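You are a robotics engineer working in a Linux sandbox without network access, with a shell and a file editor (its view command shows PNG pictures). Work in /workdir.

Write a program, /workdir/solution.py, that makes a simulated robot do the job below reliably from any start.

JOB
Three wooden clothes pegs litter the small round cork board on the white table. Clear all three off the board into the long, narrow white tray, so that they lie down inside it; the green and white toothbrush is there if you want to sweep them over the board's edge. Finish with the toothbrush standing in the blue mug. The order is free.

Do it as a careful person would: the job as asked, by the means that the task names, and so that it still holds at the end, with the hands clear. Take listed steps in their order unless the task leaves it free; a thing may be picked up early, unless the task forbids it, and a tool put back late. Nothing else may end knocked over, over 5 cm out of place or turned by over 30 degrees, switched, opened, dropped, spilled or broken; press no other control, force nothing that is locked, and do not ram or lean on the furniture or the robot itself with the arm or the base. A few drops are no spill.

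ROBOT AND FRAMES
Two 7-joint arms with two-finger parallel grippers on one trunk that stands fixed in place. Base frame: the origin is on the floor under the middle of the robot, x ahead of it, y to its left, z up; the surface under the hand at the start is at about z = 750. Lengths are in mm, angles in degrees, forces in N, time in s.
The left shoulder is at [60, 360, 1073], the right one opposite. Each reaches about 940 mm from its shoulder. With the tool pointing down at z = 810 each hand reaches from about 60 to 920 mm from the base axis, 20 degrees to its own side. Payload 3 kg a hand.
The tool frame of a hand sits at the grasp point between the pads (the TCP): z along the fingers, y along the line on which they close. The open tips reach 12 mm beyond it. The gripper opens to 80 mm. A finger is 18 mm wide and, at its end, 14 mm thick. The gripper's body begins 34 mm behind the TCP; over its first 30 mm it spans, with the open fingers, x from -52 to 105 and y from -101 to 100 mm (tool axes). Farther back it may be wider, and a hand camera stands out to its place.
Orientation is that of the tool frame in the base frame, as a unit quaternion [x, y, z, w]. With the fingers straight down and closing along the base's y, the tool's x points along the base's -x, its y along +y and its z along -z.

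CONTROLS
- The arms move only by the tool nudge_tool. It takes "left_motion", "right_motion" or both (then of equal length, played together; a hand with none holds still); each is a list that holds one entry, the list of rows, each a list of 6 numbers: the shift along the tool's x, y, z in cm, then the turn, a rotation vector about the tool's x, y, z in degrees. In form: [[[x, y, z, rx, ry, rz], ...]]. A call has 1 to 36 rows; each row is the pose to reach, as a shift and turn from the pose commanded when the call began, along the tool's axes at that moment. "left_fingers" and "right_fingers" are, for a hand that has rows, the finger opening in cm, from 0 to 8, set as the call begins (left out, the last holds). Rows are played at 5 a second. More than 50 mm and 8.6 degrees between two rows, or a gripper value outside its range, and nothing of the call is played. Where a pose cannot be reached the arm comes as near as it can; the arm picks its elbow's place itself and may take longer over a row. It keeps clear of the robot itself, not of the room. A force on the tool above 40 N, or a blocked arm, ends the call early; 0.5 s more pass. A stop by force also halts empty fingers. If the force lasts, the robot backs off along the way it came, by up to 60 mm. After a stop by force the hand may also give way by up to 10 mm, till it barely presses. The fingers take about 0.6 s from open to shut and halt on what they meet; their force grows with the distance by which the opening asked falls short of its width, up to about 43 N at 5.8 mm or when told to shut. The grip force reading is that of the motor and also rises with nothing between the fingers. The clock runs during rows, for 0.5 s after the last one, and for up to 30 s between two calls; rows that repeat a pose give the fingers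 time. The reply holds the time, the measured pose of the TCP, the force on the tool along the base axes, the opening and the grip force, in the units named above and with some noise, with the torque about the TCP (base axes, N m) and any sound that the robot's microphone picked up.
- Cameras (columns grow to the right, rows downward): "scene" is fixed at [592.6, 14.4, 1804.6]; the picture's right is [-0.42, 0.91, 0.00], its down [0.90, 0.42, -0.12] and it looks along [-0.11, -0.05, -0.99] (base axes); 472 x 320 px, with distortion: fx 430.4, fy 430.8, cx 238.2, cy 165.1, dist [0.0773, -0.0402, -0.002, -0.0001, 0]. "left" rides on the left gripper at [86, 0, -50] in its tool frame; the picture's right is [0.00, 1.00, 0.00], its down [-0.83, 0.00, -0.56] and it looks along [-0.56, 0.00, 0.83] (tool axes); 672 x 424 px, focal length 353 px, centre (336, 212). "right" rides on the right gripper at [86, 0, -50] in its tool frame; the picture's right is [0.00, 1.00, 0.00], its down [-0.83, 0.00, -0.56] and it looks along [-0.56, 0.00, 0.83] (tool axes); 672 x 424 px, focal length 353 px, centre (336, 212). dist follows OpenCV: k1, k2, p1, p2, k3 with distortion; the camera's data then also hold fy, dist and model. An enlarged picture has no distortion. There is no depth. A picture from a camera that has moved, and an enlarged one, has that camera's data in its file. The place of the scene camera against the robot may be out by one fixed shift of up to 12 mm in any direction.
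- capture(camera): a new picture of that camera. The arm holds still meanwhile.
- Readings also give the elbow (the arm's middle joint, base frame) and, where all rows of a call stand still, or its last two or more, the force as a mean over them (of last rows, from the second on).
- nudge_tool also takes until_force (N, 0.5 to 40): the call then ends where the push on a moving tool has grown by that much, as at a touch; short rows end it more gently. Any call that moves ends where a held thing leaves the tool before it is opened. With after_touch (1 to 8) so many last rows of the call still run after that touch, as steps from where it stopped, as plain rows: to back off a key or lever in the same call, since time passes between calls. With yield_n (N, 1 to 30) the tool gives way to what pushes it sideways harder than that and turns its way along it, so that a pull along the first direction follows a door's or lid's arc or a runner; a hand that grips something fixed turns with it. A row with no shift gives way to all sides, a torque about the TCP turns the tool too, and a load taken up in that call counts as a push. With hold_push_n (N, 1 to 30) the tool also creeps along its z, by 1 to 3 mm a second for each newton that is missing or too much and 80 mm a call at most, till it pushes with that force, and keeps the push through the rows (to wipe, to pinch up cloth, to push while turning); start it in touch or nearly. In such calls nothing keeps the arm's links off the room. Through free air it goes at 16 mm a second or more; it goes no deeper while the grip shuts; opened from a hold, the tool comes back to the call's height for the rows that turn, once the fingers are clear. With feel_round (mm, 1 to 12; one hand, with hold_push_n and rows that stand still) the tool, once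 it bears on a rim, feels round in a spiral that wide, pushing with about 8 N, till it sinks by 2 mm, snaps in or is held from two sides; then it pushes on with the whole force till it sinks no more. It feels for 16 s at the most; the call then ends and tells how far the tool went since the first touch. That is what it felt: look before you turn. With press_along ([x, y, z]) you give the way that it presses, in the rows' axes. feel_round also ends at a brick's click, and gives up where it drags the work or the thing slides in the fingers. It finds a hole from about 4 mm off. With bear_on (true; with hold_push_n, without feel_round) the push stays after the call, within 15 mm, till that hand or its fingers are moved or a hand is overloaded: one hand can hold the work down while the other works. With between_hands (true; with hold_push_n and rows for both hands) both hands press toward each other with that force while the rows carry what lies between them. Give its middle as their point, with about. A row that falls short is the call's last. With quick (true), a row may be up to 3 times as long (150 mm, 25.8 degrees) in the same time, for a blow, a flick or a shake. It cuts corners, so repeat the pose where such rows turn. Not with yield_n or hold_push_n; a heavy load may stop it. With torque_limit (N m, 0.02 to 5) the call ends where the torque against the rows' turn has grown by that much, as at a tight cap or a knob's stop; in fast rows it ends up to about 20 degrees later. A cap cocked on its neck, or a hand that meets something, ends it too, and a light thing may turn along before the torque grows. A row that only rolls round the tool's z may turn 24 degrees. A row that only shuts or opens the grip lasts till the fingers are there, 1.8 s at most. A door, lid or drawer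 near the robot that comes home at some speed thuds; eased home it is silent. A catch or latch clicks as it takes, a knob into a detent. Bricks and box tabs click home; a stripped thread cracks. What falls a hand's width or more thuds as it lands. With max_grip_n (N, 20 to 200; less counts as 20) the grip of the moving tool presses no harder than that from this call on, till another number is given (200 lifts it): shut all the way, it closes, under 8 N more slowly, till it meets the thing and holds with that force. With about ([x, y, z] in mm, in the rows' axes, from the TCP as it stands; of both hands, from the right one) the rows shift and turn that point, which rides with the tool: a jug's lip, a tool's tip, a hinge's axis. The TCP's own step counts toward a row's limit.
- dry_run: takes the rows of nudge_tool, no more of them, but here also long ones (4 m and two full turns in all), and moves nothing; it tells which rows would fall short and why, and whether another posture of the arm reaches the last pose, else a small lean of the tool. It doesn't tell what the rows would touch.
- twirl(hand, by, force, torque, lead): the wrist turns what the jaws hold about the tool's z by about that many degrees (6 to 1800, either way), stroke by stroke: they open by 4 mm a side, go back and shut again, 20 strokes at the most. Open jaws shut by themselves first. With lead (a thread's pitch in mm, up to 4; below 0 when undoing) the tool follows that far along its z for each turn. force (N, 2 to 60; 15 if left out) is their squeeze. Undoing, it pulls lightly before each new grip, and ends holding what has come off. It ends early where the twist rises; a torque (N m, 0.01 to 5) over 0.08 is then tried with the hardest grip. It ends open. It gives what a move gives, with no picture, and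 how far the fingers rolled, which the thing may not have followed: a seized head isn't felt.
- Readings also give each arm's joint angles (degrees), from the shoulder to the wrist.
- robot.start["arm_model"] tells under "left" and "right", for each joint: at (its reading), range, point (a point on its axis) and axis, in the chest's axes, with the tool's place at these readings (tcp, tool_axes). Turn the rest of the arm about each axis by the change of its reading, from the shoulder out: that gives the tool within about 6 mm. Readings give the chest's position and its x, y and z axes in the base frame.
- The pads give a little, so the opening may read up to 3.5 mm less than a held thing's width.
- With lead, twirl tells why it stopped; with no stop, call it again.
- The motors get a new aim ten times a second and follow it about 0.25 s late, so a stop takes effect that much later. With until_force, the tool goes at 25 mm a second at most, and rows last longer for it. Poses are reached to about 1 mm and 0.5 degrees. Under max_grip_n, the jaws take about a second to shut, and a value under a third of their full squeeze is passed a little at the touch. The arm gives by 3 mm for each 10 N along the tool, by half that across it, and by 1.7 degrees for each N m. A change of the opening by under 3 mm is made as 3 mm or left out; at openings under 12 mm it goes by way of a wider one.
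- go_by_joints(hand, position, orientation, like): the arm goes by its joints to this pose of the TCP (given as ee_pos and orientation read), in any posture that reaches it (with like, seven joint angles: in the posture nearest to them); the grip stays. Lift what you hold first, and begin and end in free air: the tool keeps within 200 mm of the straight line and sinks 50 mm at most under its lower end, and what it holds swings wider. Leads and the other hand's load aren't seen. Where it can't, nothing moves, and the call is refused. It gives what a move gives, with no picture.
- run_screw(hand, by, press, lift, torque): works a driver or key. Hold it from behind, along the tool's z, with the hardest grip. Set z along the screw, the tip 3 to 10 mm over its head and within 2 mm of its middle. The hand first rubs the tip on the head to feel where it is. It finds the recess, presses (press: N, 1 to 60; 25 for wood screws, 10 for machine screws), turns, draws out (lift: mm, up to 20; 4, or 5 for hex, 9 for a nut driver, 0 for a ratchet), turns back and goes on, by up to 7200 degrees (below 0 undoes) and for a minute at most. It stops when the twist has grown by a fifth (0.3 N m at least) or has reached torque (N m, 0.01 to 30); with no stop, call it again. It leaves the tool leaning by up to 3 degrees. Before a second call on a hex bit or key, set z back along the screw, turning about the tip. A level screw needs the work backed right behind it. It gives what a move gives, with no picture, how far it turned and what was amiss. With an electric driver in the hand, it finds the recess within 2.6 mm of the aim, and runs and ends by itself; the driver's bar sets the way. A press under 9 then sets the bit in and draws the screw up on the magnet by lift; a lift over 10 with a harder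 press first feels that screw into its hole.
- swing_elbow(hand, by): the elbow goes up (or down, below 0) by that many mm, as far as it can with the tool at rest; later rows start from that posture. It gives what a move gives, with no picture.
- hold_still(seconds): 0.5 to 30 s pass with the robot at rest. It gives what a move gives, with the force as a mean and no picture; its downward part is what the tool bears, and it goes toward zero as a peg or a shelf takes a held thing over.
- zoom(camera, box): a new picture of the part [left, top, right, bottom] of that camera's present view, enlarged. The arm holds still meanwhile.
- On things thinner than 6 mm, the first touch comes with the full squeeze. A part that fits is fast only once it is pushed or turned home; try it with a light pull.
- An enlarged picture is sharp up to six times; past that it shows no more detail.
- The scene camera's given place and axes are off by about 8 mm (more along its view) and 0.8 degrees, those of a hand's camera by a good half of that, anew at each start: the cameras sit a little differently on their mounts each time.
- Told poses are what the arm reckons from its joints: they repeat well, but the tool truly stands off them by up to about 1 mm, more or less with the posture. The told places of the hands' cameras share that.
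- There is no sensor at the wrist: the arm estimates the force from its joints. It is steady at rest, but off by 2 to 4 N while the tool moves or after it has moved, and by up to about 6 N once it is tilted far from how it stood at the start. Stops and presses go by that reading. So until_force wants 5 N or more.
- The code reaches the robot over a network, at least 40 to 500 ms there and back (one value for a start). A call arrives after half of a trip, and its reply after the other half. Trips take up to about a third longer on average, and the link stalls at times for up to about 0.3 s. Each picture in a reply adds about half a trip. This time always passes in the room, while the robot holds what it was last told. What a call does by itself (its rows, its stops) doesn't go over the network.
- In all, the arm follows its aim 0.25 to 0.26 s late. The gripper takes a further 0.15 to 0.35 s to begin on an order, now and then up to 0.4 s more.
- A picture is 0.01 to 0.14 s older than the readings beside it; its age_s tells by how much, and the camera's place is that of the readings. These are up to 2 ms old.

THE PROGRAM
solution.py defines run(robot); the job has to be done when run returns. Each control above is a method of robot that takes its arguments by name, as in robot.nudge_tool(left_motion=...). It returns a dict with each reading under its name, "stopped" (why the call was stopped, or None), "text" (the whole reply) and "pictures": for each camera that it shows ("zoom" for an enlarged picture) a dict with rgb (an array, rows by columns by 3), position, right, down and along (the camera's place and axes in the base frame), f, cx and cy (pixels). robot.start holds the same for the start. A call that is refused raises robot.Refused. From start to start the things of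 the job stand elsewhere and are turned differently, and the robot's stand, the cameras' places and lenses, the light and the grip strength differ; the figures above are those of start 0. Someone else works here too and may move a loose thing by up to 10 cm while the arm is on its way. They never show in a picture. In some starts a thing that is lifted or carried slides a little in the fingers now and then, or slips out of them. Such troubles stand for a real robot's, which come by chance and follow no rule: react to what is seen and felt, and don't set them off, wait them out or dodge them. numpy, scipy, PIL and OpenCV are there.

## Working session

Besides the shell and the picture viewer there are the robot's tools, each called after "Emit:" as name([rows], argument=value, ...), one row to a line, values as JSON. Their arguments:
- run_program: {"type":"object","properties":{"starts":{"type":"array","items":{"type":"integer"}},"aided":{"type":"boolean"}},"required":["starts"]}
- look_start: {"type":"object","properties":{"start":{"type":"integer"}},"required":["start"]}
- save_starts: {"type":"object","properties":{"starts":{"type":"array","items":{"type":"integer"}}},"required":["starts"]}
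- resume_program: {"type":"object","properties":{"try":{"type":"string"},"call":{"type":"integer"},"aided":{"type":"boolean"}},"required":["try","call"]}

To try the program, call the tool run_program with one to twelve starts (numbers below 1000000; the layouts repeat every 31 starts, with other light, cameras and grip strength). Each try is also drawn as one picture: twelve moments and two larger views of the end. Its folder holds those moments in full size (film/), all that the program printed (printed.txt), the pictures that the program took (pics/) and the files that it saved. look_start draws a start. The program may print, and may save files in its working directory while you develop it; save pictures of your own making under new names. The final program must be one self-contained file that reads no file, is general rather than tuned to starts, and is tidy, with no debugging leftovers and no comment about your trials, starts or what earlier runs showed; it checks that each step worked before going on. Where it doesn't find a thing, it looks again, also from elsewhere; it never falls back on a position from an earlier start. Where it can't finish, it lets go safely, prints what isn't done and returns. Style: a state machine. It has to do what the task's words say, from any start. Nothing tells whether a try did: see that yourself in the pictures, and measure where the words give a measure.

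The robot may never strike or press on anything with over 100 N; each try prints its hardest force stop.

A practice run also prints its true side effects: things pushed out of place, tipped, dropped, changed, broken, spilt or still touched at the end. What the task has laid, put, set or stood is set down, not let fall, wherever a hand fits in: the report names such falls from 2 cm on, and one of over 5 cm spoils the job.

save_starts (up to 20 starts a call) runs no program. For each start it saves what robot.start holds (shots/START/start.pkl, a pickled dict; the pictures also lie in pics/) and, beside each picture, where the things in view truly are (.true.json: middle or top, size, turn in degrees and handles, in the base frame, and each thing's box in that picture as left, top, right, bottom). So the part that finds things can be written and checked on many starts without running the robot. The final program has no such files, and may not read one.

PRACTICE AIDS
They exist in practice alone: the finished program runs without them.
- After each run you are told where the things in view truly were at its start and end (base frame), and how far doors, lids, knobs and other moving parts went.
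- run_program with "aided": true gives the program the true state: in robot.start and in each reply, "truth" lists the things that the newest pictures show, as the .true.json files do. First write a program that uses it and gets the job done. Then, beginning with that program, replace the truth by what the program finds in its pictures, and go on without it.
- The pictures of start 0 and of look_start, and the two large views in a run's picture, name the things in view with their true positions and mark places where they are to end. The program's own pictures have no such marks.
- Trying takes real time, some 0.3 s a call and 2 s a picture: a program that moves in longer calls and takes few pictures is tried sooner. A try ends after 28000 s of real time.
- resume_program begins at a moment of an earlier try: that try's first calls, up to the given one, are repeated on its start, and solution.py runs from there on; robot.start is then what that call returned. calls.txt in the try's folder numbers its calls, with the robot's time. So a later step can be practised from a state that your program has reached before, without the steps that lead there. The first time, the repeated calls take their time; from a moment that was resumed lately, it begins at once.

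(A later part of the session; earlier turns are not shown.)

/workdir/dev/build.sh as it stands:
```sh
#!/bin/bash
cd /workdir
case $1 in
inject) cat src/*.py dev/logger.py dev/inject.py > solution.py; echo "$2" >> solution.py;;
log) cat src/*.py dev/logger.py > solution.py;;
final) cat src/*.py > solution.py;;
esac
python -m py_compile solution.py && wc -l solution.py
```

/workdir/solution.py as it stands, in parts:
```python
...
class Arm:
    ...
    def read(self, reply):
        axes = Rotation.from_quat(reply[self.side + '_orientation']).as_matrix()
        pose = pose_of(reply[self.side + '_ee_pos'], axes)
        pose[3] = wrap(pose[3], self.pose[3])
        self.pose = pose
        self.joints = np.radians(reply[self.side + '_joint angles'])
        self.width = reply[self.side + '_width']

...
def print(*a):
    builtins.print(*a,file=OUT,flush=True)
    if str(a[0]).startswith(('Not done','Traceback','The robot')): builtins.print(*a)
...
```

```bash
cd /workdir && cat src/e_job.py
```

```text
# ---------------------------------------------------------------- the job

class State(Enum):
    SURVEY = auto()
    CHOOSE_TASK = auto()
    LOOK_AT_PEGS = auto()
    PICK_PEG = auto()
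    PLACE_PEG = auto()
    LOOK_AT_BRUSH = auto()
    CHOOSE_GRASP = auto()
    PICK_BRUSH = auto()
    SWING_BRUSH = auto()
    LAY_BRUSH = auto()
    LOOK_AT_MUG = auto()
    CARRY_BRUSH = auto()
    STAND_BRUSH = auto()
    CHECK_MUG = auto()
    FINISH = auto()


# Poses high over the left half of the table from which to survey it; the right arm mirrors them.
SURVEYS = (np.array([[420, 200, 1170, 0, 22, 0], [480, 140, 1170, 0, -8, 0], [480, 420, 1170, 0, -10, 0]], float),
           np.array([[400, 360, 1150, 0, 34, 0], [600, 300, 1180, 0, 25, 0], [480, 40, 1150, 0, 30, 0]], float))
# Sets of offsets (ahead, to the left) from which to look at a thing.
STEREO = ([(-30, -50), (30, 50)], [(-30, 50), (30, -50)])
PAST_THE_BRUSH = ([(-20, 85)], [(-20, -85)])
# Places in the tray's frame at which to look for a peg that is missing.
AROUND_THE_TRAY = ([-30, 120], [-30, -120], [-190, 0], [160, 0])
MOST_SURVEYS, MOST_PEG_LOOKS, MOST_BRUSH_LOOKS, MOST_AIMS = 3, 18, 14, 5
THINNEST_HOLD, THICKEST_BRUSH = 1.5, 19.0


def lies_in(tray, peg):
    ends = peg.points([[-33, 0, 0], [33, 0, 0]])
    return tray.depth(ends).min() > 3 and ends[:, 2].max() < TRAY_RIM - 2


class Job:
    """The state machine: each state is the method of its name and returns the next state."""

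    def __init__(self, robot):
        self.robot = robot
        self.arms = [Arm(robot, side) for side in ('left', 'right')]
        self.room = Room(self.arms)
        self.overview = [View(robot.start['pictures'][arm.side], arm.camera, arm.width) for arm in self.arms]
        self.arm = self.arms[1]
        self.visits, self.fumbles = Counter(), Counter()
        self.plan = self.planner = self.brush = self.held = None
        self.aims = self.brush_misses = 0
        self.pegs_done = self.brush_done = False

    def run(self):
        state = State.SURVEY
        while state is not None:
            self.visits[state] += 1
            try:
                state = getattr(self, state.name.lower())()
            except self.robot.Refused as refusal:
                print('The robot refused a call:', refusal)
                state = None if state is State.FINISH else State.FINISH

    # ---- moving and looking

    def travel(self, leg, step=40.0):
        """Take the working arm by a clear way to the leg's goal; tells whether it arrived."""
        found = self.room.route(self.arm, leg)
        if found is None:
            return False
        holding = leg.load is not None
        stopped = self.arm.move(*found[0], opening=None if holding else leg.opening, step=step)
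        return not stopped and self.arm.near(leg.goal, 8.0)

    def rest(self):
        """Take the working arm out of the way; if it does not get there, first raise its hand and elbow."""
        arm = self.arm
        for _ in range(3):
            if arm.near(arm.rest) or self.travel(Leg(arm.rest, WIDE_OPEN)):
                break
            arm.feel(arm.pose + UP * 40, step=10.0)
            arm.read(self.robot.swing_elbow(hand=arm.side, by=100))

    def use(self, arm):
        if arm is not self.arm:
            self.rest()
            self.arm = arm

    def nearest_first(self, point):
        return sorted(self.arms, key=lambda arm: np.linalg.norm((point - arm.shoulder)[:2]))

    def look_at(self, target, distance, yaws=(), pitches=(25, 5), spreads=STEREO, load=None):
        """Views of target from above, one from each offset of the first spread that the arm can make."""
        arm = self.arm
        straight_on = bearing(target - arm.shoulder)
        yaws = sorted((wrap(yaw, arm.easy_yaw(target)) for yaw in yaws), key=lambda yaw: abs(yaw - straight_on))
        opening, options = WIDE_OPEN if load is None else arm.width, []
        for farther, yaw, pitch, spread in product((0, 70, 160), [*yaws, straight_on, 0.0], pitches, spreads):
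            pose = view_pose(target, distance + farther, yaw, pitch)
            legs = [Leg(pose + np.r_[ahead * heading(yaw) + left * heading(yaw + 90), 0, 0, 0], opening, False, load)
                    for ahead, left in spread]
            options.append(sorted(legs, key=lambda leg: np.linalg.norm((leg.goal - arm.pose)[:3])))
        for legs in sorted(options, key=lambda legs: not all(self.room.in_sight(target, leg.goal) for leg in legs)):
            if (all(self.room.clearance(arm, leg.goal, leg) > ROOM_TO_TRAVEL for leg in legs)
                    and self.room.feasible(arm, legs)):
                return [arm.look() for leg in legs if self.travel(leg, 40.0 if load is None else 25.0)]
        return []

    def look_by(self, arms, target, distance, yaws=()):
        """A stereo pair of target by the first of these arms that can take one; or no views."""
        for arm in (*arms, arms[0]):
            self.use(arm)
            views = self.look_at(target, distance, yaws)
            if len(views) == 2:
                return views
        return []

    def working_arm_first(self):
        return sorted(self.arms, key=lambda arm: arm is not self.arm)

    def sweep(self, number):
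        """Views of the whole table by both arms, from one set of poses and the other in turn."""
        views = []
        for arm in self.arms:
            self.use(arm)
            mirror = [1, np.sign(arm.shoulder[1]), 1, 1, 1, 1]
            views += [arm.look() for pose in SURVEYS[number % 2] if self.travel(Leg(pose * mirror, WIDE_OPEN))]
        return views

    def notice_mug(self, views, slack=12.0):
        """Take note if these views show the mug at another place; tells whether they do."""
        known, seen = self.room.mug, find_mug(views, self.room.mug) if views else None
        moved = seen is not None and (known is None or np.linalg.norm(seen.centre - known.centre) > slack)
        if moved:
            self.room.mug = seen
        return moved

    def look_from_hover(self, opening):
        """A close view from just over the planned grasp; None if the hand did not get there or the mug has moved."""
        if not self.travel(Leg(self.plan.hover, opening)):
            return None
        view = self.arm.look()
        return None if self.notice_mug([view], 25.0) else view

    def notice_brush(self, views):
        """The brush as these views show it, or None; takes note of whether it stands in the mug."""
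        self.notice_mug(views)
        found = find_brush(views, self.room)
        self.brush_done = stands_in_mug(views, self.room, found)
        return found

    def brush_waits(self):
        """Whether the brush is still to be done, and there is hope for it."""
        found = self.brush is not None and self.room.mug is not None
        return found and not self.brush_done and self.visits[State.LOOK_AT_BRUSH] < MOST_BRUSH_LOOKS

    def holds(self):
        return self.arm.gripping and self.arm.width > THINNEST_HOLD

    def let_go(self, opening):
        """Ease off, open the fingers and rise clear."""
        self.arm.move(self.arm.pose + UP * 0.5)
        self.arm.grip(opening)
        self.arm.feel(self.arm.pose + UP * 45, step=10.0)

    def set_down(self):
        """Lower what the hand holds until it rests on something."""
        self.arm.feel(self.arm.pose - UP * (self.arm.pose[2] - TABLE), step=2.0)

    def reach_brush(self):
        """Look at the brush once more from close by and lower the fingers to it; tells whether they got there."""
        arm, plan = self.arm, self.plan
        view = self.look_from_hover(plan.opening)
        seen = view and refit_brush(view, self.room, self.brush)
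        if seen is None:
            return False
        shift = self.brush.shift_to(seen, plan.grasp)
        arm.move(plan.hover + shift)
        arm.lower(plan.grasp + shift, 4)
        reached = arm.near(plan.grasp + shift - UP * 1.5, 6.0)
        arm.move(arm.pose + UP * 1.0)
        return reached

    def brush_lost(self):
        """The brush has left the fingers: it is somewhere below, and may have hit the pegs."""
        brush = brush_in_room(self.held, self.arm.pose)
        self.brush = Bar([*brush.centre[:2], BRUSH_AXIS], brush.yaw)
        self.pegs_done = False
        self.let_go(BRUSH_RELEASE)
        return State.CHECK_MUG

    # ---- the states: getting to know the table

    def survey(self):
        """Find the things of the job and what stands around them."""
        room = self.room
        self.overview += self.sweep(self.visits[State.SURVEY] - 1)
        views = self.overview
        if not views:
            return State.FINISH
        others = [find(views) for find in (find_sprayer, find_jug, find_dispenser)]
        room.table_front, wall = table_bounds(views)
        room.sprayers = (others[0] or [])[:1]
        room.bystanders = [wall, *(solid for solids in others if solids for solid in solids)]
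        room.mug = find_mug(views, room.mug) or room.mug
        board = find_board(views)
        tray = None if board is None else find_tray(views, board, room.tray, 0.2)
        if tray is not None:
            room.board, room.tray = board, tray
        if not self.brush_done:
            room.brush = self.brush = find_brush(views, room) or self.brush
        missing = any(thing is None for thing in (tray, room.mug, self.brush, *others))
        if missing and self.visits[State.SURVEY] < MOST_SURVEYS:
            return State.SURVEY
        self.overview = []
        return State.CHOOSE_TASK

    def choose_task(self):
        """The pegs come first, as long as there is hope for them."""
        room = self.room
        room.brush = self.brush
        if not self.pegs_done and room.tray is not None and self.visits[State.LOOK_AT_PEGS] < MOST_PEG_LOOKS:
            return State.LOOK_AT_PEGS
        return State.LOOK_AT_BRUSH if self.brush_waits() else State.FINISH

    # ---- the states: the pegs

    def look_at_pegs(self):
        """See where the pegs are, and plan the next one that does not yet lie in the tray.

        A brush that lies over the tray is taken away first."""
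        room = self.room
        across = (room.tray.yaw + 90, room.tray.yaw - 90)
        middle = np.r_[(2 * room.tray.centre + room.board)[:2] / 3, TRAY_RIM]
        views = self.look_by(self.nearest_first(room.board), middle, 230, across)
        board = find_board(views) if views else None
        tray = None if board is None else find_tray(views, board, room.tray, 0.3)
        if tray is not None:
            room.board, room.tray = board, tray
            room.pegs = find_pegs(views, room)
        self.notice_mug(views)
        if self.brush_waits() and room.tray.depth(brush_balls(self.brush)[:, :3]).max() > 0:
            return State.LOOK_AT_BRUSH
        if tray is None:
            return State.SURVEY
        for place in AROUND_THE_TRAY:
            if len(room.pegs) < PEG_COUNT and all(lies_in(tray, peg) for peg in room.pegs):
                views = self.look_at(tray.points([*place, TRAY_RIM]), 230, across)
                room.pegs += [peg for peg in find_pegs(views, room) if peg.covered(views, room.pegs) < 0.35]
        astray = sorted((peg for peg in room.pegs if not lies_in(tray, peg)), key=lambda peg: -tray.own(peg.centre)[1])
        self.pegs_done = len(room.pegs) >= PEG_COUNT and not astray
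        for piled, arm in product((False, True), self.working_arm_first()) if astray else ():
            self.use(arm)
            self.plan = plan_peg(room, arm, astray, self.fumbles, piled)
            if self.plan is not None:
                return State.PICK_PEG
        return State.CHOOSE_TASK

    def pick_peg(self):
        """Look at the peg once more from close by, take it and check the width held."""
        arm, plan, hold = self.arm, self.plan, self.plan.hold
        view = self.look_from_hover(hold.opening)
        seen = view and refit_peg(view, plan.peg)
        if seen is not None:
            shift = plan.peg.shift_to(seen, plan.grasp)
            arm.move(plan.hover + shift)
            arm.feel(plan.entry + shift)
            if hold.slide and arm.near(plan.entry + shift, 3.0):
                arm.feel(plan.grasp + shift)
            if arm.near(plan.grasp + shift, 3.0):
                arm.grip(0.0)
                if abs(arm.width - hold.width) < 4:
                    self.room.pegs.remove(plan.peg)
                    self.fumbles.clear()
                    return State.PLACE_PEG
            self.let_go(hold.opening)
        self.fumbles[hold.kind] += 1
        return State.CHOOSE_TASK

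    def place_peg(self):
        """Carry the peg low over the tray and lay it on the floor, a little aside if something is in the way."""
        arm, plan, hold = self.arm, self.plan, self.plan.hold
        arm.move(np.r_[arm.pose[:2], plan.lifted[2], arm.pose[3:]], step=10.0)
        if self.holds() and self.travel(Leg(plan.over, hold.width, False, np.zeros((0, 4))), step=20.0):
            for aside in (0, -3, 3, -6):
                down = plan.down + np.r_[aside * self.room.tray.axes[:, 1], 0, 0, 0]
                if aside:
                    arm.move(arm.pose + UP * 4, np.r_[down[:2], arm.pose[2] + 4, down[3:]])
                arm.lower(down, 3 if plan.fall < 2 else 0)
                if not self.holds() or arm.pose[2] < down[2] + 7:
                    break
        elif self.holds():
            self.set_down()
        self.let_go(min(arm.width + RELEASE_GAP, WIDE_OPEN))
        return State.CHOOSE_TASK

    # ---- the states: the toothbrush

    def look_at_brush(self):
        """See from close by where the brush lies; search the whole table if it is not there."""
        room = self.room
        yaws = ((), (70,), (-70,))[self.brush_misses % 3]
        views = self.look_by(self.nearest_first(room.mug.centre), self.brush.points([-15, 0, 0]), 270, yaws)
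        found = self.notice_brush(views)
        as_expected = found is not None and gap_between(found, self.brush, [BAND_MIDDLE, 0, 0]) < 50
        if found is None and not self.brush_done:
            self.brush_misses += 1
            found = find_brush(self.sweep(self.brush_misses), room)
        self.brush = found or self.brush
        return State.CHOOSE_GRASP if as_expected and not self.brush_done else State.CHOOSE_TASK

    def choose_grasp(self):
        """Choose the arm that takes the brush to the mug, or else one that first lays or swings it into the open."""
        room = self.room
        room.brush = None
        choices = [(plan_brush, arm) for arm in self.nearest_first(room.mug.centre)]
        choices += product((plan_shift, plan_swing), self.nearest_first(self.brush.centre))
        for planner, arm in sorted(choices, key=lambda choice: self.fumbles[choice] // 2):
            self.use(arm)
            found = planner(room, arm, self.brush)
            if found is not None:
                self.planner, (self.plan, self.held) = planner, found
                return State.SWING_BRUSH if planner is plan_swing else State.PICK_BRUSH
        return State.CHOOSE_TASK

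    def pick_brush(self):
        """Take the brush and check that it comes up."""
        arm, plan = self.arm, self.plan
        if self.reach_brush():
            arm.grip(0.0)
            if self.holds() and arm.width < THICKEST_BRUSH:
                stopped = arm.move(arm.pose + plan.drawn - plan.grasp, arm.pose + plan.lifted - plan.grasp, step=10.0)
                if self.holds() and not stopped:
                    self.aims = 0
                    return State.LOOK_AT_MUG if self.planner is plan_brush else State.LAY_BRUSH
        self.let_go(plan.opening)
        self.fumbles[self.planner, arm] += 1
        return State.CHOOSE_TASK

    def swing_brush(self):
        """Push one end of the brush along the table to where the hand has room."""
        arm, plan = self.arm, self.plan
        if self.reach_brush():
            clear = arm.pose + UP * 1.5
            arm.feel(clear, clear + plan.drawn - plan.grasp, step=3.0)
            self.brush = brush_in_room(self.held, arm.pose)
        self.let_go(plan.opening)
        self.fumbles[self.planner, arm] += 1
        return State.CHOOSE_TASK

    def lay_brush(self):
        """Lay the brush down in the open, where it is easy to take."""
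        arm = self.arm
        if self.planner is plan_shift:
            self.fumbles.clear()
        else:
            self.fumbles[self.planner, arm] += 2
        down = plan_lay(self.room, arm, self.held, [*open_spots(self.room, self.brush), self.brush])
        if down is not None and self.travel(Leg(down + UP * 30, arm.width, False, brush_balls(self.held)), step=25.0):
            arm.lower(down, 4)
        elif self.holds():
            self.set_down()
        if not self.holds():
            return self.brush_lost()
        self.brush = brush_in_room(self.held, arm.pose)
        self.let_go(40.0)
        return State.CHOOSE_TASK

    def look_at_mug(self):
        """Look past the held brush for the mug's present place."""
        room, arm = self.room, self.arm
        yaws = [plan.down[3] for plan in [plan_stand(room, arm, self.held)] if plan is not None]
        for distance, spreads in ((230, PAST_THE_BRUSH), (330, PAST_THE_BRUSH[::-1])):
            views = self.look_at(room.mug.centre + [0, 0, MUG_RIM], distance, yaws, (0, -15, 20), spreads,
                                 brush_balls(self.held))
            if not self.holds():
                return self.brush_lost()
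            mug = find_mug(views, room.mug) if views else None
            if mug is not None:
                room.mug, self.held = mug, refit_held(views[0], arm, self.held) or self.held
                return State.CARRY_BRUSH
        return State.LAY_BRUSH

    def carry_brush(self):
        """Bring the brush upright over the mug, and see that it has not slid in the fingers."""
        arm = self.arm
        self.aims += 1
        self.plan = plan_stand(self.room, arm, self.held) if self.aims <= MOST_AIMS else None
        if self.plan is None:
            return State.LAY_BRUSH
        arrived = self.travel(stand_legs(self.plan, self.held)[0], step=25.0)
        seen = refit_held(arm.look(), arm, self.held)
        if not self.holds():
            return self.brush_lost()
        if seen is None:
            return State.LAY_BRUSH
        slid, self.held = seen is not self.held, seen
        return State.STAND_BRUSH if arrived and not slid else State.CARRY_BRUSH

    def stand_brush(self):
        """Lower the brush into the mug and let go once its handle is on the mug's floor.

        A mug that is not seen around the handle is looked for from above twice more."""
        arm, plan = self.arm, self.plan
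        arm.lower(plan.down, 8)
        view = arm.look()
        if not self.holds():
            return self.brush_lost()
        seen = brush_in_room(refit_held(view, arm, self.held) or self.held, arm.pose)
        caught_on_rim = seen.points(FOOT)[2] > MUG_RIM - 25
        if caught_on_rim or not arm.near(plan.down, 16.0) or not (self.aims > 2 or shows_mug(view, self.room.mug)):
            arm.feel(plan.above)
            return State.LOOK_AT_MUG
        arm.move(arm.pose + UP * 1.0)
        self.brush = brush_in_room(self.held, arm.pose)
        arm.grip(BRUSH_RELEASE)
        arm.feel(plan.back, step=10.0)
        return State.CHECK_MUG

    def check_mug(self):
        """See whether the mug stands with the brush in it."""
        room = self.room
        room.brush = self.brush
        views = self.look_by(self.working_arm_first(), room.mug.centre + [0, 0, MUG_RIM], 270)
        self.brush = self.notice_brush(views) or self.brush
        return State.CHOOSE_TASK

    def finish(self):
        """Set down whatever is still held, take the hands clear and tell what is not done."""
        if not self.pegs_done:
            print('Not done: the three pegs were not all seen lying in the tray.')
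        if not self.brush_done:
            print('Not done: the toothbrush was not seen standing in the mug.')
        if self.holds():
            self.set_down()
            self.let_go(min(self.arm.width + 2 * RELEASE_GAP, WIDE_OPEN))
        self.rest()
        return None


def run(robot):
    Job(robot).run()
```

```bash
cd /workdir && dev/build.sh final && awk 'length>120 {print FILENAME": "FNR}' solution.py; python -m pyflakes solution.py 2>&1 | head; python - <<'EOF'
import ast,re,collections
src=open('/workdir/solution.py').read()
t=ast.parse(src)
names=set()
for n in ast.walk(t):
    if isinstance(n,(ast.FunctionDef,ast.ClassDef)): names.add(n.name)
    if isinstance(n,ast.Name) and isinstance(n.ctx,ast.Store): names.add(n.id)
    if isinstance(n,ast.Attribute) and isinstance(n.ctx,ast.Store): names.add(n.attr)
    if isinstance(n,ast.arg): names.add(n.arg)
for n in sorted(names):
    if len(re.findall(r'\b'+re.escape(n)+r'\b',src,flags=re.I))<2: print('once:',n)
print(re.findall(r'open\(|pickle|truth|imwrite|np\.save',src))
EOF
```

```text
1872 solution.py
python3.13: No module named pyflakes
[]
```

Emit:
run_program(starts=[81,82,83,84,85,86,87,88,89,90,91,92])

```text
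start 81: the program ran to its end; ended at 364 s after 199 calls; force stops 0; side effects: none; picture: runs/023_start81/film.png
truly, at the start (base frame, mm): clothes peg middle [652.0, 327.0, 784.0], turned -94.0 degrees; drip tray middle [670.0, 239.0, 761.0], turned -93.0 degrees; clothes peg middle [708.0, 323.0, 784.0], turned -94.0 degrees; clothes peg middle [680.0, 325.0, 784.0], turned -94.0 degrees; old toothbrush middle [590.0, 48.0, 758.0], turned -27.0 degrees; mug middle [730.0, 31.0, 797.0], turned -90.0 degrees; spray bottle trigger middle [630.0, -139.0, 975.0], turned to -0.0 degrees (shut 0.0, open 20.0); spray bottle middle [665.0, -151.0, 885.0], turned -20.0 degrees; measuring jug middle [670.0, -306.0, 822.0], turned -90.0 degrees; coaster middle [686.0, 327.0, 776.0], turned -94.0 degrees
truly, at the end (base frame, mm): clothes peg middle [665.0, 215.0, 758.0], turned -94.0 degrees; drip tray middle [673.0, 238.0, 761.0], turned -92.0 degrees; clothes peg middle [693.0, 214.0, 758.0], turned -94.0 degrees; clothes peg middle [679.0, 211.0, 758.0], turned -93.0 degrees; old toothbrush middle [734.0, 29.0, 838.0], turned -75.0 degrees; mug middle [730.0, 31.0, 797.0], turned -90.0 degrees; spray bottle trigger middle [630.0, -139.0, 975.0], turned to -0.0 degrees (shut 0.0, open 20.0); measuring jug middle [670.0, -306.0, 822.0], turned -90.0 degrees; spray bottle middle [665.0, -151.0, 885.0], turned -20.0 degrees
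truly, parts that move: spray bottle trigger turns from 0 (shut) to 20 (open) degrees: -0 at the start, -0 to -0 on the way, -0 at the end; blue cold water paddle turns from 0 (shut) to 20 (open) degrees: -0 at the start, -0 to -0 on the way, -0 at the end; red hot water paddle turns from 0 (shut) to 20 (open) degrees: -0 at the start, -0 to -0 on the way, -0 at the end

start 82: the program ran to its end; ended at 193 s after 121 calls; force stops 0; side effects: none; picture: runs/023_start82/film.png
truly, at the start (base frame, mm): clothes peg middle [587.0, 89.0, 784.0], turned 52.0 degrees; drip tray middle [621.0, 171.0, 761.0], turned 53.0 degrees; clothes peg middle [543.0, 123.0, 784.0], turned 52.0 degrees; clothes peg middle [565.0, 106.0, 784.0], turned 52.0 degrees; old toothbrush middle [420.0, 48.0, 758.0], turned 145.0 degrees; mug middle [691.0, -145.0, 797.0], turned -6.0 degrees; spray bottle trigger middle [630.0, -245.0, 975.0], turned to -0.0 degrees (shut 0.0, open 20.0); spray bottle middle [665.0, -257.0, 885.0], turned -20.0 degrees; measuring jug middle [670.0, -412.0, 822.0], turned -90.0 degrees; coaster middle [559.0, 108.0, 776.0], turned 52.0 degrees; blue cold water paddle middle [900.0, 348.0, 950.0], turned to -0.0 degrees (shut 0.0, open 20.0)
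truly, at the end (base frame, mm): clothes peg middle [639.0, 174.0, 758.0], turned 54.0 degrees; drip tray middle [622.0, 171.0, 761.0], turned 53.0 degrees; clothes peg middle [619.0, 199.0, 758.0], turned 53.0 degrees; clothes peg middle [637.0, 196.0, 758.0], turned 55.0 degrees; old toothbrush middle [659.0, -157.0, 837.0], turned -133.0 degrees; mug middle [691.0, -145.0, 797.0], turned -6.0 degrees; spray bottle trigger middle [630.0, -245.0, 975.0], turned to -0.0 degrees (shut 0.0, open 20.0); spray bottle middle [665.0, -257.0, 885.0], turned -20.0 degrees; measuring jug middle [670.0, -412.0, 822.0], turned -90.0 degrees
truly, parts that move: spray bottle trigger turns from 0 (shut) to 20 (open) degrees: -0 at the start, -0 to -0 on the way, -0 at the end; blue cold water paddle turns from 0 (shut) to 20 (open) degrees: -0 at the start, -0 to -0 on the way, -0 at the end

start 83: the program ran to its end; ended at 191 s after 120 calls; force stops 0; side effects: none; picture: runs/023_start83/film.png
truly, at the start (base frame, mm): clothes peg middle [668.0, 150.0, 784.0], turned 162.0 degrees; drip tray middle [578.0, 155.0, 761.0], turned 163.0 degrees; clothes peg middle [650.0, 97.0, 784.0], turned 162.0 degrees; clothes peg middle [659.0, 124.0, 784.0], turned 162.0 degrees; old toothbrush middle [409.0, -174.0, 758.0], turned 110.0 degrees; mug middle [689.0, -46.0, 797.0], turned 103.0 degrees; spray bottle middle [537.0, -370.0, 885.0], turned -20.0 degrees; coaster middle [659.0, 118.0, 776.0], turned 161.0 degrees; blue cold water paddle middle [850.0, 348.0, 950.0], turned to -0.0 degrees (shut 0.0, open 20.0); red hot water paddle middle [854.0, 450.0, 950.0], turned to -0.0 degrees (shut 0.0, open 20.0); measuring jug middle [542.0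, -525.0, 822.0], turned -90.0 degrees
truly, at the end (base frame, mm): clothes peg middle [548.0, 178.0, 758.0], turned 171.0 degrees; drip tray middle [578.0, 156.0, 761.0], turned 162.0 degrees; clothes peg middle [551.0, 144.0, 758.0], turned 163.0 degrees; clothes peg middle [551.0, 160.0, 758.0], turned 165.0 degrees; old toothbrush middle [698.0, -44.0, 837.0], turned 77.0 degrees; mug middle [689.0, -46.0, 797.0], turned 103.0 degrees; spray bottle trigger middle [502.0, -358.0, 975.0], turned to -0.0 degrees (shut 0.0, open 20.0); spray bottle middle [537.0, -370.0, 885.0], turned -20.0 degrees; measuring jug middle [542.0, -525.0, 822.0], turned -90.0 degrees
truly, parts that move: blue cold water paddle turns from 0 (shut) to 20 (open) degrees: -0 at the start, -0 to -0 on the way, -0 at the end; red hot water paddle turns from 0 (shut) to 20 (open) degrees: -0 at the start, -0 to -0 on the way, -0 at the end; spray bottle trigger turns from 0 (shut) to 20 (open) degrees: -0 at the start, -0 to -0 on the way, -0 at the end

start 84: the program ran to its end; ended at 680 s after 453 calls; force stops 0; side effects: none; picture: runs/023_start84/film.png
truly, at the start (base frame, mm): clothes peg middle [434.0, 186.0, 784.0], turned -91.0 degrees; drip tray middle [457.0, 100.0, 761.0], turned -90.0 degrees; clothes peg middle [490.0, 186.0, 784.0], turned -91.0 degrees; clothes peg middle [462.0, 186.0, 784.0], turned -91.0 degrees; old toothbrush middle [420.0, -110.0, 758.0], turned 56.0 degrees; mug middle [624.0, 40.0, 797.0], turned -104.0 degrees; spray bottle middle [524.0, -320.0, 885.0], turned -20.0 degrees; blue cold water paddle middle [900.0, 398.0, 950.0], turned to -0.0 degrees (shut 0.0, open 20.0); red hot water paddle middle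 [904.0, 500.0, 950.0], turned to -0.0 degrees (shut 0.0, open 20.0); measuring jug middle [528.0, -475.0, 822.0], turned -90.0 degrees; coaster middle [468.0, 188.0, 776.0], turned -91.0 degrees
truly, at the end (base frame, mm): clothes peg middle [371.0, 135.0, 755.0], turned -90.0 degrees; drip tray middle [457.0, 99.0, 761.0], turned -90.0 degrees; clothes peg middle [475.0, 74.0, 758.0], turned -89.0 degrees; clothes peg middle [459.0, 78.0, 758.0], turned -92.0 degrees; old toothbrush middle [629.0, 38.0, 838.0], turned -89.0 degrees; mug middle [624.0, 40.0, 797.0], turned -104.0 degrees; spray bottle trigger middle [489.0, -308.0, 975.0], turned to -0.0 degrees (shut 0.0, open 20.0); spray bottle middle [524.0, -320.0, 885.0], turned -20.0 degrees; measuring jug middle [528.0, -475.0, 822.0], turned -90.0 degrees; coaster middle [468.0, 189.0, 776.0], turned -91.0 degrees
truly, parts that move: blue cold water paddle turns from 0 (shut) to 20 (open) degrees: -0 at the start, -0 to -0 on the way, -0 at the end; red hot water paddle turns from 0 (shut) to 20 (open) degrees: -0 at the start, -0 to -0 on the way, -0 at the end; spray bottle trigger turns from 0 (shut) to 20 (open) degrees: -0 at the start, -0 to -0 on the way, -0 at the end
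Not done: the three pegs were not all seen lying in the tray.

start 85: the program ran to its end; ended at 203 s after 119 calls; force stops 0; side effects: none; picture: runs/023_start85/film.png
truly, at the start (base frame, mm): clothes peg middle [476.0, 305.0, 784.0], turned -91.0 degrees; drip tray middle [499.0, 218.0, 761.0], turned -90.0 degrees; clothes peg middle [532.0, 304.0, 784.0], turned -91.0 degrees; clothes peg middle [504.0, 304.0, 784.0], turned -91.0 degrees; old toothbrush middle [294.0, 129.0, 758.0], turned -60.0 degrees; mug middle [614.0, 130.0, 797.0], turned 70.0 degrees; spray bottle middle [565.0, -202.0, 885.0], turned -20.0 degrees; coaster middle [510.0, 306.0, 776.0], turned -91.0 degrees; blue cold water paddle middle [800.0, 348.0, 950.0], turned to -0.0 degrees (shut 0.0, open 20.0); measuring jug middle [570.0, -357.0, 822.0], turned -90.0 degrees
truly, at the end (base frame, mm): clothes peg middle [486.0, 203.0, 758.0], turned -88.0 degrees; drip tray middle [499.0, 218.0, 761.0], turned -90.0 degrees; clothes peg middle [518.0, 192.0, 758.0], turned -90.0 degrees; clothes peg middle [501.0, 195.0, 758.0], turned -90.0 degrees; old toothbrush middle [614.0, 94.0, 838.0], turned -74.0 degrees; mug middle [614.0, 130.0, 797.0], turned 70.0 degrees; spray bottle trigger middle [530.0, -190.0, 975.0], turned to -0.0 degrees (shut 0.0, open 20.0); spray bottle middle [565.0, -202.0, 885.0], turned -20.0 degrees; measuring jug middle [570.0, -357.0, 822.0], turned -90.0 degrees; coaster middle [510.0, 306.0, 776.0], turned -91.0 degrees; dispenser plug middle [720.0, -625.0, 930.0], turned 180.0 degrees
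truly, parts that move: blue cold water paddle turns from 0 (shut) to 20 (open) degrees: -0 at the start, -0 to -0 on the way, -0 at the end; red hot water paddle turns from 0 (shut) to 20 (open) degrees: -0 at the start, -0 to -0 on the way, -0 at the end; spray bottle trigger turns from 0 (shut) to 20 (open) degrees: -0 at the start, -0 to -0 on the way, -0 at the end

start 86: the program ran to its end; ended at 183 s after 119 calls; force stops 0; side effects: none; picture: runs/023_start86/film.png
truly, at the start (base frame, mm): clothes peg middle [568.0, 128.0, 784.0], turned -3.0 degrees; drip tray middle [655.0, 147.0, 761.0], turned -2.0 degrees; clothes peg middle [571.0, 184.0, 784.0], turned -3.0 degrees; clothes peg middle [569.0, 156.0, 784.0], turned -3.0 degrees; old toothbrush middle [406.0, -4.0, 758.0], turned -111.0 degrees; mug middle [708.0, 40.0, 797.0], turned 178.0 degrees; spray bottle trigger middle [630.0, -260.0, 975.0], turned to -0.0 degrees (shut 0.0, open 20.0); coaster middle [567.0, 162.0, 776.0], turned -3.0 degrees; spray bottle middle [665.0, -272.0, 885.0], turned -20.0 degrees
truly, at the end (base frame, mm): clothes peg middle [671.0, 131.0, 758.0], turned 0.0 degrees; drip tray middle [656.0, 146.0, 761.0], turned -2.0 degrees; clothes peg middle [684.0, 164.0, 758.0], turned -2.0 degrees; clothes peg middle [682.0, 146.0, 758.0], turned -2.0 degrees; old toothbrush middle [730.0, 19.0, 838.0], turned -74.0 degrees; mug middle [708.0, 40.0, 797.0], turned 178.0 degrees; spray bottle trigger middle [630.0, -260.0, 975.0], turned to -0.0 degrees (shut 0.0, open 20.0); spray bottle middle [665.0, -272.0, 885.0], turned -20.0 degrees; measuring jug middle [670.0, -427.0, 822.0], turned -90.0 degrees
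truly, parts that move: spray bottle trigger turns from 0 (shut) to 20 (open) degrees: -0 at the start, -0 to -0 on the way, -0 at the end; blue cold water paddle turns from 0 (shut) to 20 (open) degrees: -0 at the start, -0 to -0 on the way, -0 at the end; red hot water paddle turns from 0 (shut) to 20 (open) degrees: -0 at the start, -0 to -0 on the way, -0 at the end

start 87: the program ran to its end; ended at 322 s after 167 calls; force stops 0; side effects: none; picture: runs/023_start87/film.png
truly, at the start (base frame, mm): clothes peg middle [574.0, 159.0, 784.0], turned 68.0 degrees; drip tray middle [585.0, 248.0, 761.0], turned 69.0 degrees; clothes peg middle [522.0, 180.0, 784.0], turned 68.0 degrees; clothes peg middle [548.0, 169.0, 784.0], turned 68.0 degrees; old toothbrush middle [512.0, -65.0, 758.0], turned -109.0 degrees; mug middle [621.0, -181.0, 797.0], turned -102.0 degrees; spray bottle trigger middle [644.0, -308.0, 975.0], turned to -0.0 degrees (shut 0.0, open 20.0); blue cold water paddle middle [850.0, 398.0, 950.0], turned to -0.0 degrees (shut 0.0, open 20.0); red hot water paddle middle [854.0, 501.0, 950.0], turned to -0.0 degrees (shut 0.0, open 20.0); spray bottle middle [679.0, -320.0, 885.0], turned -20.0 degrees; coaster middle [542.0, 169.0, 776.0], turned 68.0 degrees
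truly, at the end (base frame, mm): clothes peg middle [605.0, 257.0, 758.0], turned 71.0 degrees; drip tray middle [585.0, 248.0, 761.0], turned 69.0 degrees; clothes peg middle [575.0, 273.0, 758.0], turned 69.0 degrees; clothes peg middle [592.0, 267.0, 758.0], turned 69.0 degrees; old toothbrush middle [605.0, -163.0, 837.0], turned 179.0 degrees; mug middle [621.0, -181.0, 797.0], turned -102.0 degrees; spray bottle trigger middle [644.0, -308.0, 975.0], turned to -0.0 degrees (shut 0.0, open 20.0); spray bottle middle [679.0, -320.0, 885.0], turned -20.0 degrees; measuring jug middle [683.0, -475.0, 822.0], turned -90.0 degrees; coaster middle [542.0, 169.0, 776.0], turned 68.0 degrees; dispenser plug middle [770.0, -575.0, 930.0], turned 180.0 degrees
truly, parts that move: spray bottle trigger turns from 0 (shut) to 20 (open) degrees: -0 at the start, -0 to -0 on the way, -0 at the end; blue cold water paddle turns from 0 (shut) to 20 (open) degrees: -0 at the start, -0 to -0 on the way, -0 at the end; red hot water paddle turns from 0 (shut) to 20 (open) degrees: -0 at the start, -0 to -0 on the way, -0 at the end

start 88: the program ran to its end; ended at 183 s after 120 calls; force stops 0; side effects: none; picture: runs/023_start88/film.png
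truly, at the start (base frame, mm): clothes peg middle [701.0, 182.0, 784.0], turned 173.0 degrees; drip tray middle [612.0, 168.0, 761.0], turned 174.0 degrees; clothes peg middle [694.0, 126.0, 784.0], turned 173.0 degrees; clothes peg middle [697.0, 154.0, 784.0], turned 173.0 degrees; old toothbrush middle [475.0, -135.0, 758.0], turned 65.0 degrees; mug middle [680.0, -84.0, 797.0], turned -16.0 degrees; spray bottle trigger middle [580.0, -309.0, 975.0], turned to -0.0 degrees (shut 0.0, open 20.0); spray bottle middle [615.0, -321.0, 885.0], turned -20.0 degrees; blue cold water paddle middle [850.0, 348.0, 950.0], turned to -0.0 degrees (shut 0.0, open 20.0); measuring jug middle [620.0, -476.0, 822.0], turned -90.0 degrees; coaster middle [699.0, 148.0, 776.0], turned 173.0 degrees; red hot water paddle middle [854.0, 450.0, 950.0], turned to -0.0 degrees (shut 0.0, open 20.0)
truly, at the end (base frame, mm): clothes peg middle [594.0, 186.0, 758.0], turned 178.0 degrees; drip tray middle [612.0, 168.0, 761.0], turned 174.0 degrees; clothes peg middle [587.0, 153.0, 758.0], turned 174.0 degrees; clothes peg middle [585.0, 170.0, 758.0], turned 176.0 degrees; old toothbrush middle [666.0, -59.0, 838.0], turned 75.0 degrees; mug middle [680.0, -84.0, 797.0], turned -16.0 degrees; spray bottle trigger middle [580.0, -309.0, 975.0], turned to -0.0 degrees (shut 0.0, open 20.0); spray bottle middle [615.0, -321.0, 885.0], turned -20.0 degrees; measuring jug middle [620.0, -476.0, 822.0], turned -90.0 degrees
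truly, parts that move: spray bottle trigger turns from 0 (shut) to 20 (open) degrees: -0 at the start, -0 to -0 on the way, -0 at the end; blue cold water paddle turns from 0 (shut) to 20 (open) degrees: -0 at the start, -0 to -0 on the way, -0 at the end; red hot water paddle turns from 0 (shut) to 20 (open) degrees: -0 at the start, -0 to -0 on the way, -0 at the end

start 89: the program ran to its end; ended at 236 s after 144 calls; force stops 0; side effects: none; picture: runs/023_start89/film.png
truly, at the start (base frame, mm): clothes peg middle [626.0, 97.0, 784.0], turned 110.0 degrees; drip tray middle [574.0, 170.0, 761.0], turned 111.0 degrees; clothes peg middle [574.0, 77.0, 784.0], turned 110.0 degrees; clothes peg middle [600.0, 87.0, 784.0], turned 110.0 degrees; old toothbrush middle [415.0, -198.0, 758.0], turned 85.0 degrees; mug middle [650.0, -251.0, 797.0], turned -95.0 degrees; spray bottle trigger middle [494.0, -358.0, 975.0], turned to -0.0 degrees (shut 0.0, open 20.0); spray bottle middle [529.0, -370.0, 885.0], turned -20.0 degrees; coaster middle [595.0, 83.0, 776.0], turned 110.0 degrees; measuring jug middle [533.0, -525.0, 822.0], turned -90.0 degrees
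truly, at the end (base frame, mm): clothes peg middle [583.0, 186.0, 758.0], turned 112.0 degrees; drip tray middle [574.0, 170.0, 761.0], turned 111.0 degrees; clothes peg middle [548.0, 184.0, 758.0], turned 112.0 degrees; clothes peg middle [561.0, 194.0, 758.0], turned 113.0 degrees; old toothbrush middle [670.0, -241.0, 838.0], turned -28.0 degrees; mug middle [650.0, -251.0, 797.0], turned -95.0 degrees; spray bottle trigger middle [494.0, -358.0, 975.0], turned to -0.0 degrees (shut 0.0, open 20.0); spray bottle middle [529.0, -370.0, 885.0], turned -20.0 degrees; measuring jug middle [533.0, -525.0, 822.0], turned -90.0 degrees
truly, parts that move: spray bottle trigger turns from 0 (shut) to 20 (open) degrees: -0 at the start, -0 to -0 on the way, -0 at the end; red hot water paddle turns from 0 (shut) to 20 (open) degrees: -0 at the start, -0 to -0 on the way, -0 at the end; blue cold water paddle turns from 0 (shut) to 20 (open) degrees: -0 at the start, -0 to -0 on the way, -0 at the end

start 90: the program ran to its end; ended at 249 s after 146 calls; force stops 0; side effects: none; picture: runs/023_start90/film.png
truly, at the start (base frame, mm): clothes peg middle [491.0, 87.0, 784.0], turned -91.0 degrees; drip tray middle [514.0, 0.0, 761.0], turned -90.0 degrees; clothes peg middle [547.0, 86.0, 784.0], turned -91.0 degrees; clothes peg middle [519.0, 86.0, 784.0], turned -91.0 degrees; old toothbrush middle [359.0, -432.0, 758.0], turned -139.0 degrees; mug middle [681.0, -33.0, 797.0], turned 69.0 degrees; spray bottle trigger middle [546.0, -408.0, 975.0], turned to -0.0 degrees (shut 0.0, open 20.0); spray bottle middle [581.0, -420.0, 885.0], turned -20.0 degrees; coaster middle [525.0, 88.0, 776.0], turned -91.0 degrees; blue cold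 water paddle middle [850.0, 298.0, 950.0], turned to -0.0 degrees (shut 0.0, open 20.0); measuring jug middle [585.0, -575.0, 822.0], turned -90.0 degrees
truly, at the end (base frame, mm): clothes peg middle [502.0, -15.0, 758.0], turned -91.0 degrees; drip tray middle [513.0, -1.0, 761.0], turned -90.0 degrees; clothes peg middle [533.0, -23.0, 758.0], turned -91.0 degrees; clothes peg middle [516.0, -27.0, 758.0], turned -90.0 degrees; old toothbrush middle [672.0, -30.0, 838.0], turned 91.0 degrees; mug middle [681.0, -33.0, 797.0], turned 69.0 degrees; spray bottle trigger middle [546.0, -408.0, 975.0], turned to -0.0 degrees (shut 0.0, open 20.0); spray bottle middle [581.0, -420.0, 885.0], turned -20.0 degrees; blue cold water paddle middle [850.0, 298.0, 950.0], turned to -0.0 degrees (shut 0.0, open 20.0); measuring jug middle [585.0, -575.0, 822.0], turned -90.0 degrees; red hot water paddle middle [854.0, 401.0, 950.0], turned to -0.0 degrees (shut 0.0, open 20.0)
truly, parts that move: spray bottle trigger turns from 0 (shut) to 20 (open) degrees: -0 at the start, -0 to -0 on the way, -0 at the end; blue cold water paddle turns from 0 (shut) to 20 (open) degrees: -0 at the start, -0 to -0 on the way, -0 at the end; red hot water paddle turns from 0 (shut) to 20 (open) degrees: -0 at the start, -0 to -0 on the way, -0 at the end

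start 91: the program ran to its end; ended at 322 s after 159 calls; force stops 0; side effects: none; picture: runs/023_start91/film.png
truly, at the start (base frame, mm): clothes peg middle [701.0, 257.0, 784.0], turned -156.0 degrees; drip tray middle [632.0, 200.0, 761.0], turned -155.0 degrees; clothes peg middle [724.0, 206.0, 784.0], turned -156.0 degrees; clothes peg middle [713.0, 232.0, 784.0], turned -156.0 degrees; old toothbrush middle [474.0, -271.0, 758.0], turned -169.0 degrees; mug middle [623.0, -24.0, 797.0], turned 159.0 degrees; spray bottle trigger middle [519.0, -358.0, 975.0], turned to -0.0 degrees (shut 0.0, open 20.0); spray bottle middle [554.0, -370.0, 885.0], turned -20.0 degrees
truly, at the end (base frame, mm): clothes peg middle [612.0, 201.0, 758.0], turned -155.0 degrees; drip tray middle [634.0, 201.0, 761.0], turned -155.0 degrees; clothes peg middle [624.0, 173.0, 758.0], turned -154.0 degrees; clothes peg middle [608.0, 181.0, 758.0], turned -152.0 degrees; old toothbrush middle [637.0, -50.0, 838.0], turned -93.0 degrees; mug middle [623.0, -24.0, 797.0], turned 159.0 degrees; spray bottle trigger middle [519.0, -358.0, 975.0], turned to -0.0 degrees (shut 0.0, open 20.0); spray bottle middle [554.0, -370.0, 885.0], turned -20.0 degrees; measuring jug middle [559.0, -525.0, 822.0], turned -90.0 degrees
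truly, parts that move: spray bottle trigger turns from 0 (shut) to 20 (open) degrees: -0 at the start, -0 to -0 on the way, -0 at the end; blue cold water paddle turns from 0 (shut) to 20 (open) degrees: -0 at the start, -0 to -0 on the way, -0 at the end; red hot water paddle turns from 0 (shut) to 20 (open) degrees: -0 at the start, -0 to -0 on the way, -0 at the end

start 92: the program ran to its end; ended at 214 s after 122 calls; force stops 0; side effects: none; picture: runs/023_start92/film.png
truly, at the start (base frame, mm): clothes peg middle [694.0, -72.0, 784.0], turned 84.0 degrees; drip tray middle [679.0, 16.0, 761.0], turned 85.0 degrees; clothes peg middle [638.0, -67.0, 784.0], turned 84.0 degrees; clothes peg middle [666.0, -70.0, 784.0], turned 84.0 degrees; old toothbrush middle [512.0, -58.0, 758.0], turned 172.0 degrees; mug middle [690.0, -174.0, 797.0], turned 1.0 degrees; spray bottle trigger middle [580.0, -314.0, 975.0], turned to -0.0 degrees (shut 0.0, open 20.0); blue cold water paddle middle [850.0, 348.0, 950.0], turned to -0.0 degrees (shut 0.0, open 20.0); spray bottle middle [615.0, -326.0, 885.0], turned -20.0 degrees; dry dropping middle [711.0, 328.0, 752.0], turned -35.0 degrees; coaster middle [660.0, -71.0, 776.0], turned 84.0 degrees; measuring jug middle [620.0, -481.0, 822.0], turned -90.0 degrees; red hot water paddle middle [854.0, 450.0, 950.0], turned to -0.0 degrees (shut 0.0, open 20.0); grey and yellow cloth middle [973.0, 123.0, 761.0], its own corners [[891.0, 190.0, 753.0], [842.0, 195.0, 753.0], [950.0, 228.0, 753.0], [882.0, 155.0, 758.0]], 32% lying open; water dispenser middle [990.0, 397.0, 942.0], turned -92.0 degrees
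truly, at the end (base frame, mm): clothes peg middle [673.0, 19.0, 758.0], turned 86.0 degrees; drip tray middle [677.0, 16.0, 761.0], turned 85.0 degrees; clothes peg middle [662.0, 57.0, 758.0], turned 83.0 degrees; clothes peg middle [686.0, 13.0, 758.0], turned 86.0 degrees; old toothbrush middle [690.0, -182.0, 838.0], turned -28.0 degrees; mug middle [690.0, -174.0, 797.0], turned 1.0 degrees; spray bottle trigger middle [580.0, -314.0, 975.0], turned to -0.0 degrees (shut 0.0, open 20.0); spray bottle middle [615.0, -326.0, 885.0], turned -20.0 degrees; measuring jug middle [620.0, -481.0, 822.0], turned -90.0 degrees; blue cold water paddle middle [850.0, 348.0, 950.0], turned to -0.0 degrees (shut 0.0, open 20.0)
truly, parts that move: spray bottle trigger turns from 0 (shut) to 20 (open) degrees: -0 at the start, -0 to -0 on the way, -0 at the end; blue cold water paddle turns from 0 (shut) to 20 (open) degrees: -0 at the start, -0 to -0 on the way, -0 at the end; red hot water paddle turns from 0 (shut) to 20 (open) degrees: -0 at the start, -0 to -0 on the way, -0 at the end
```

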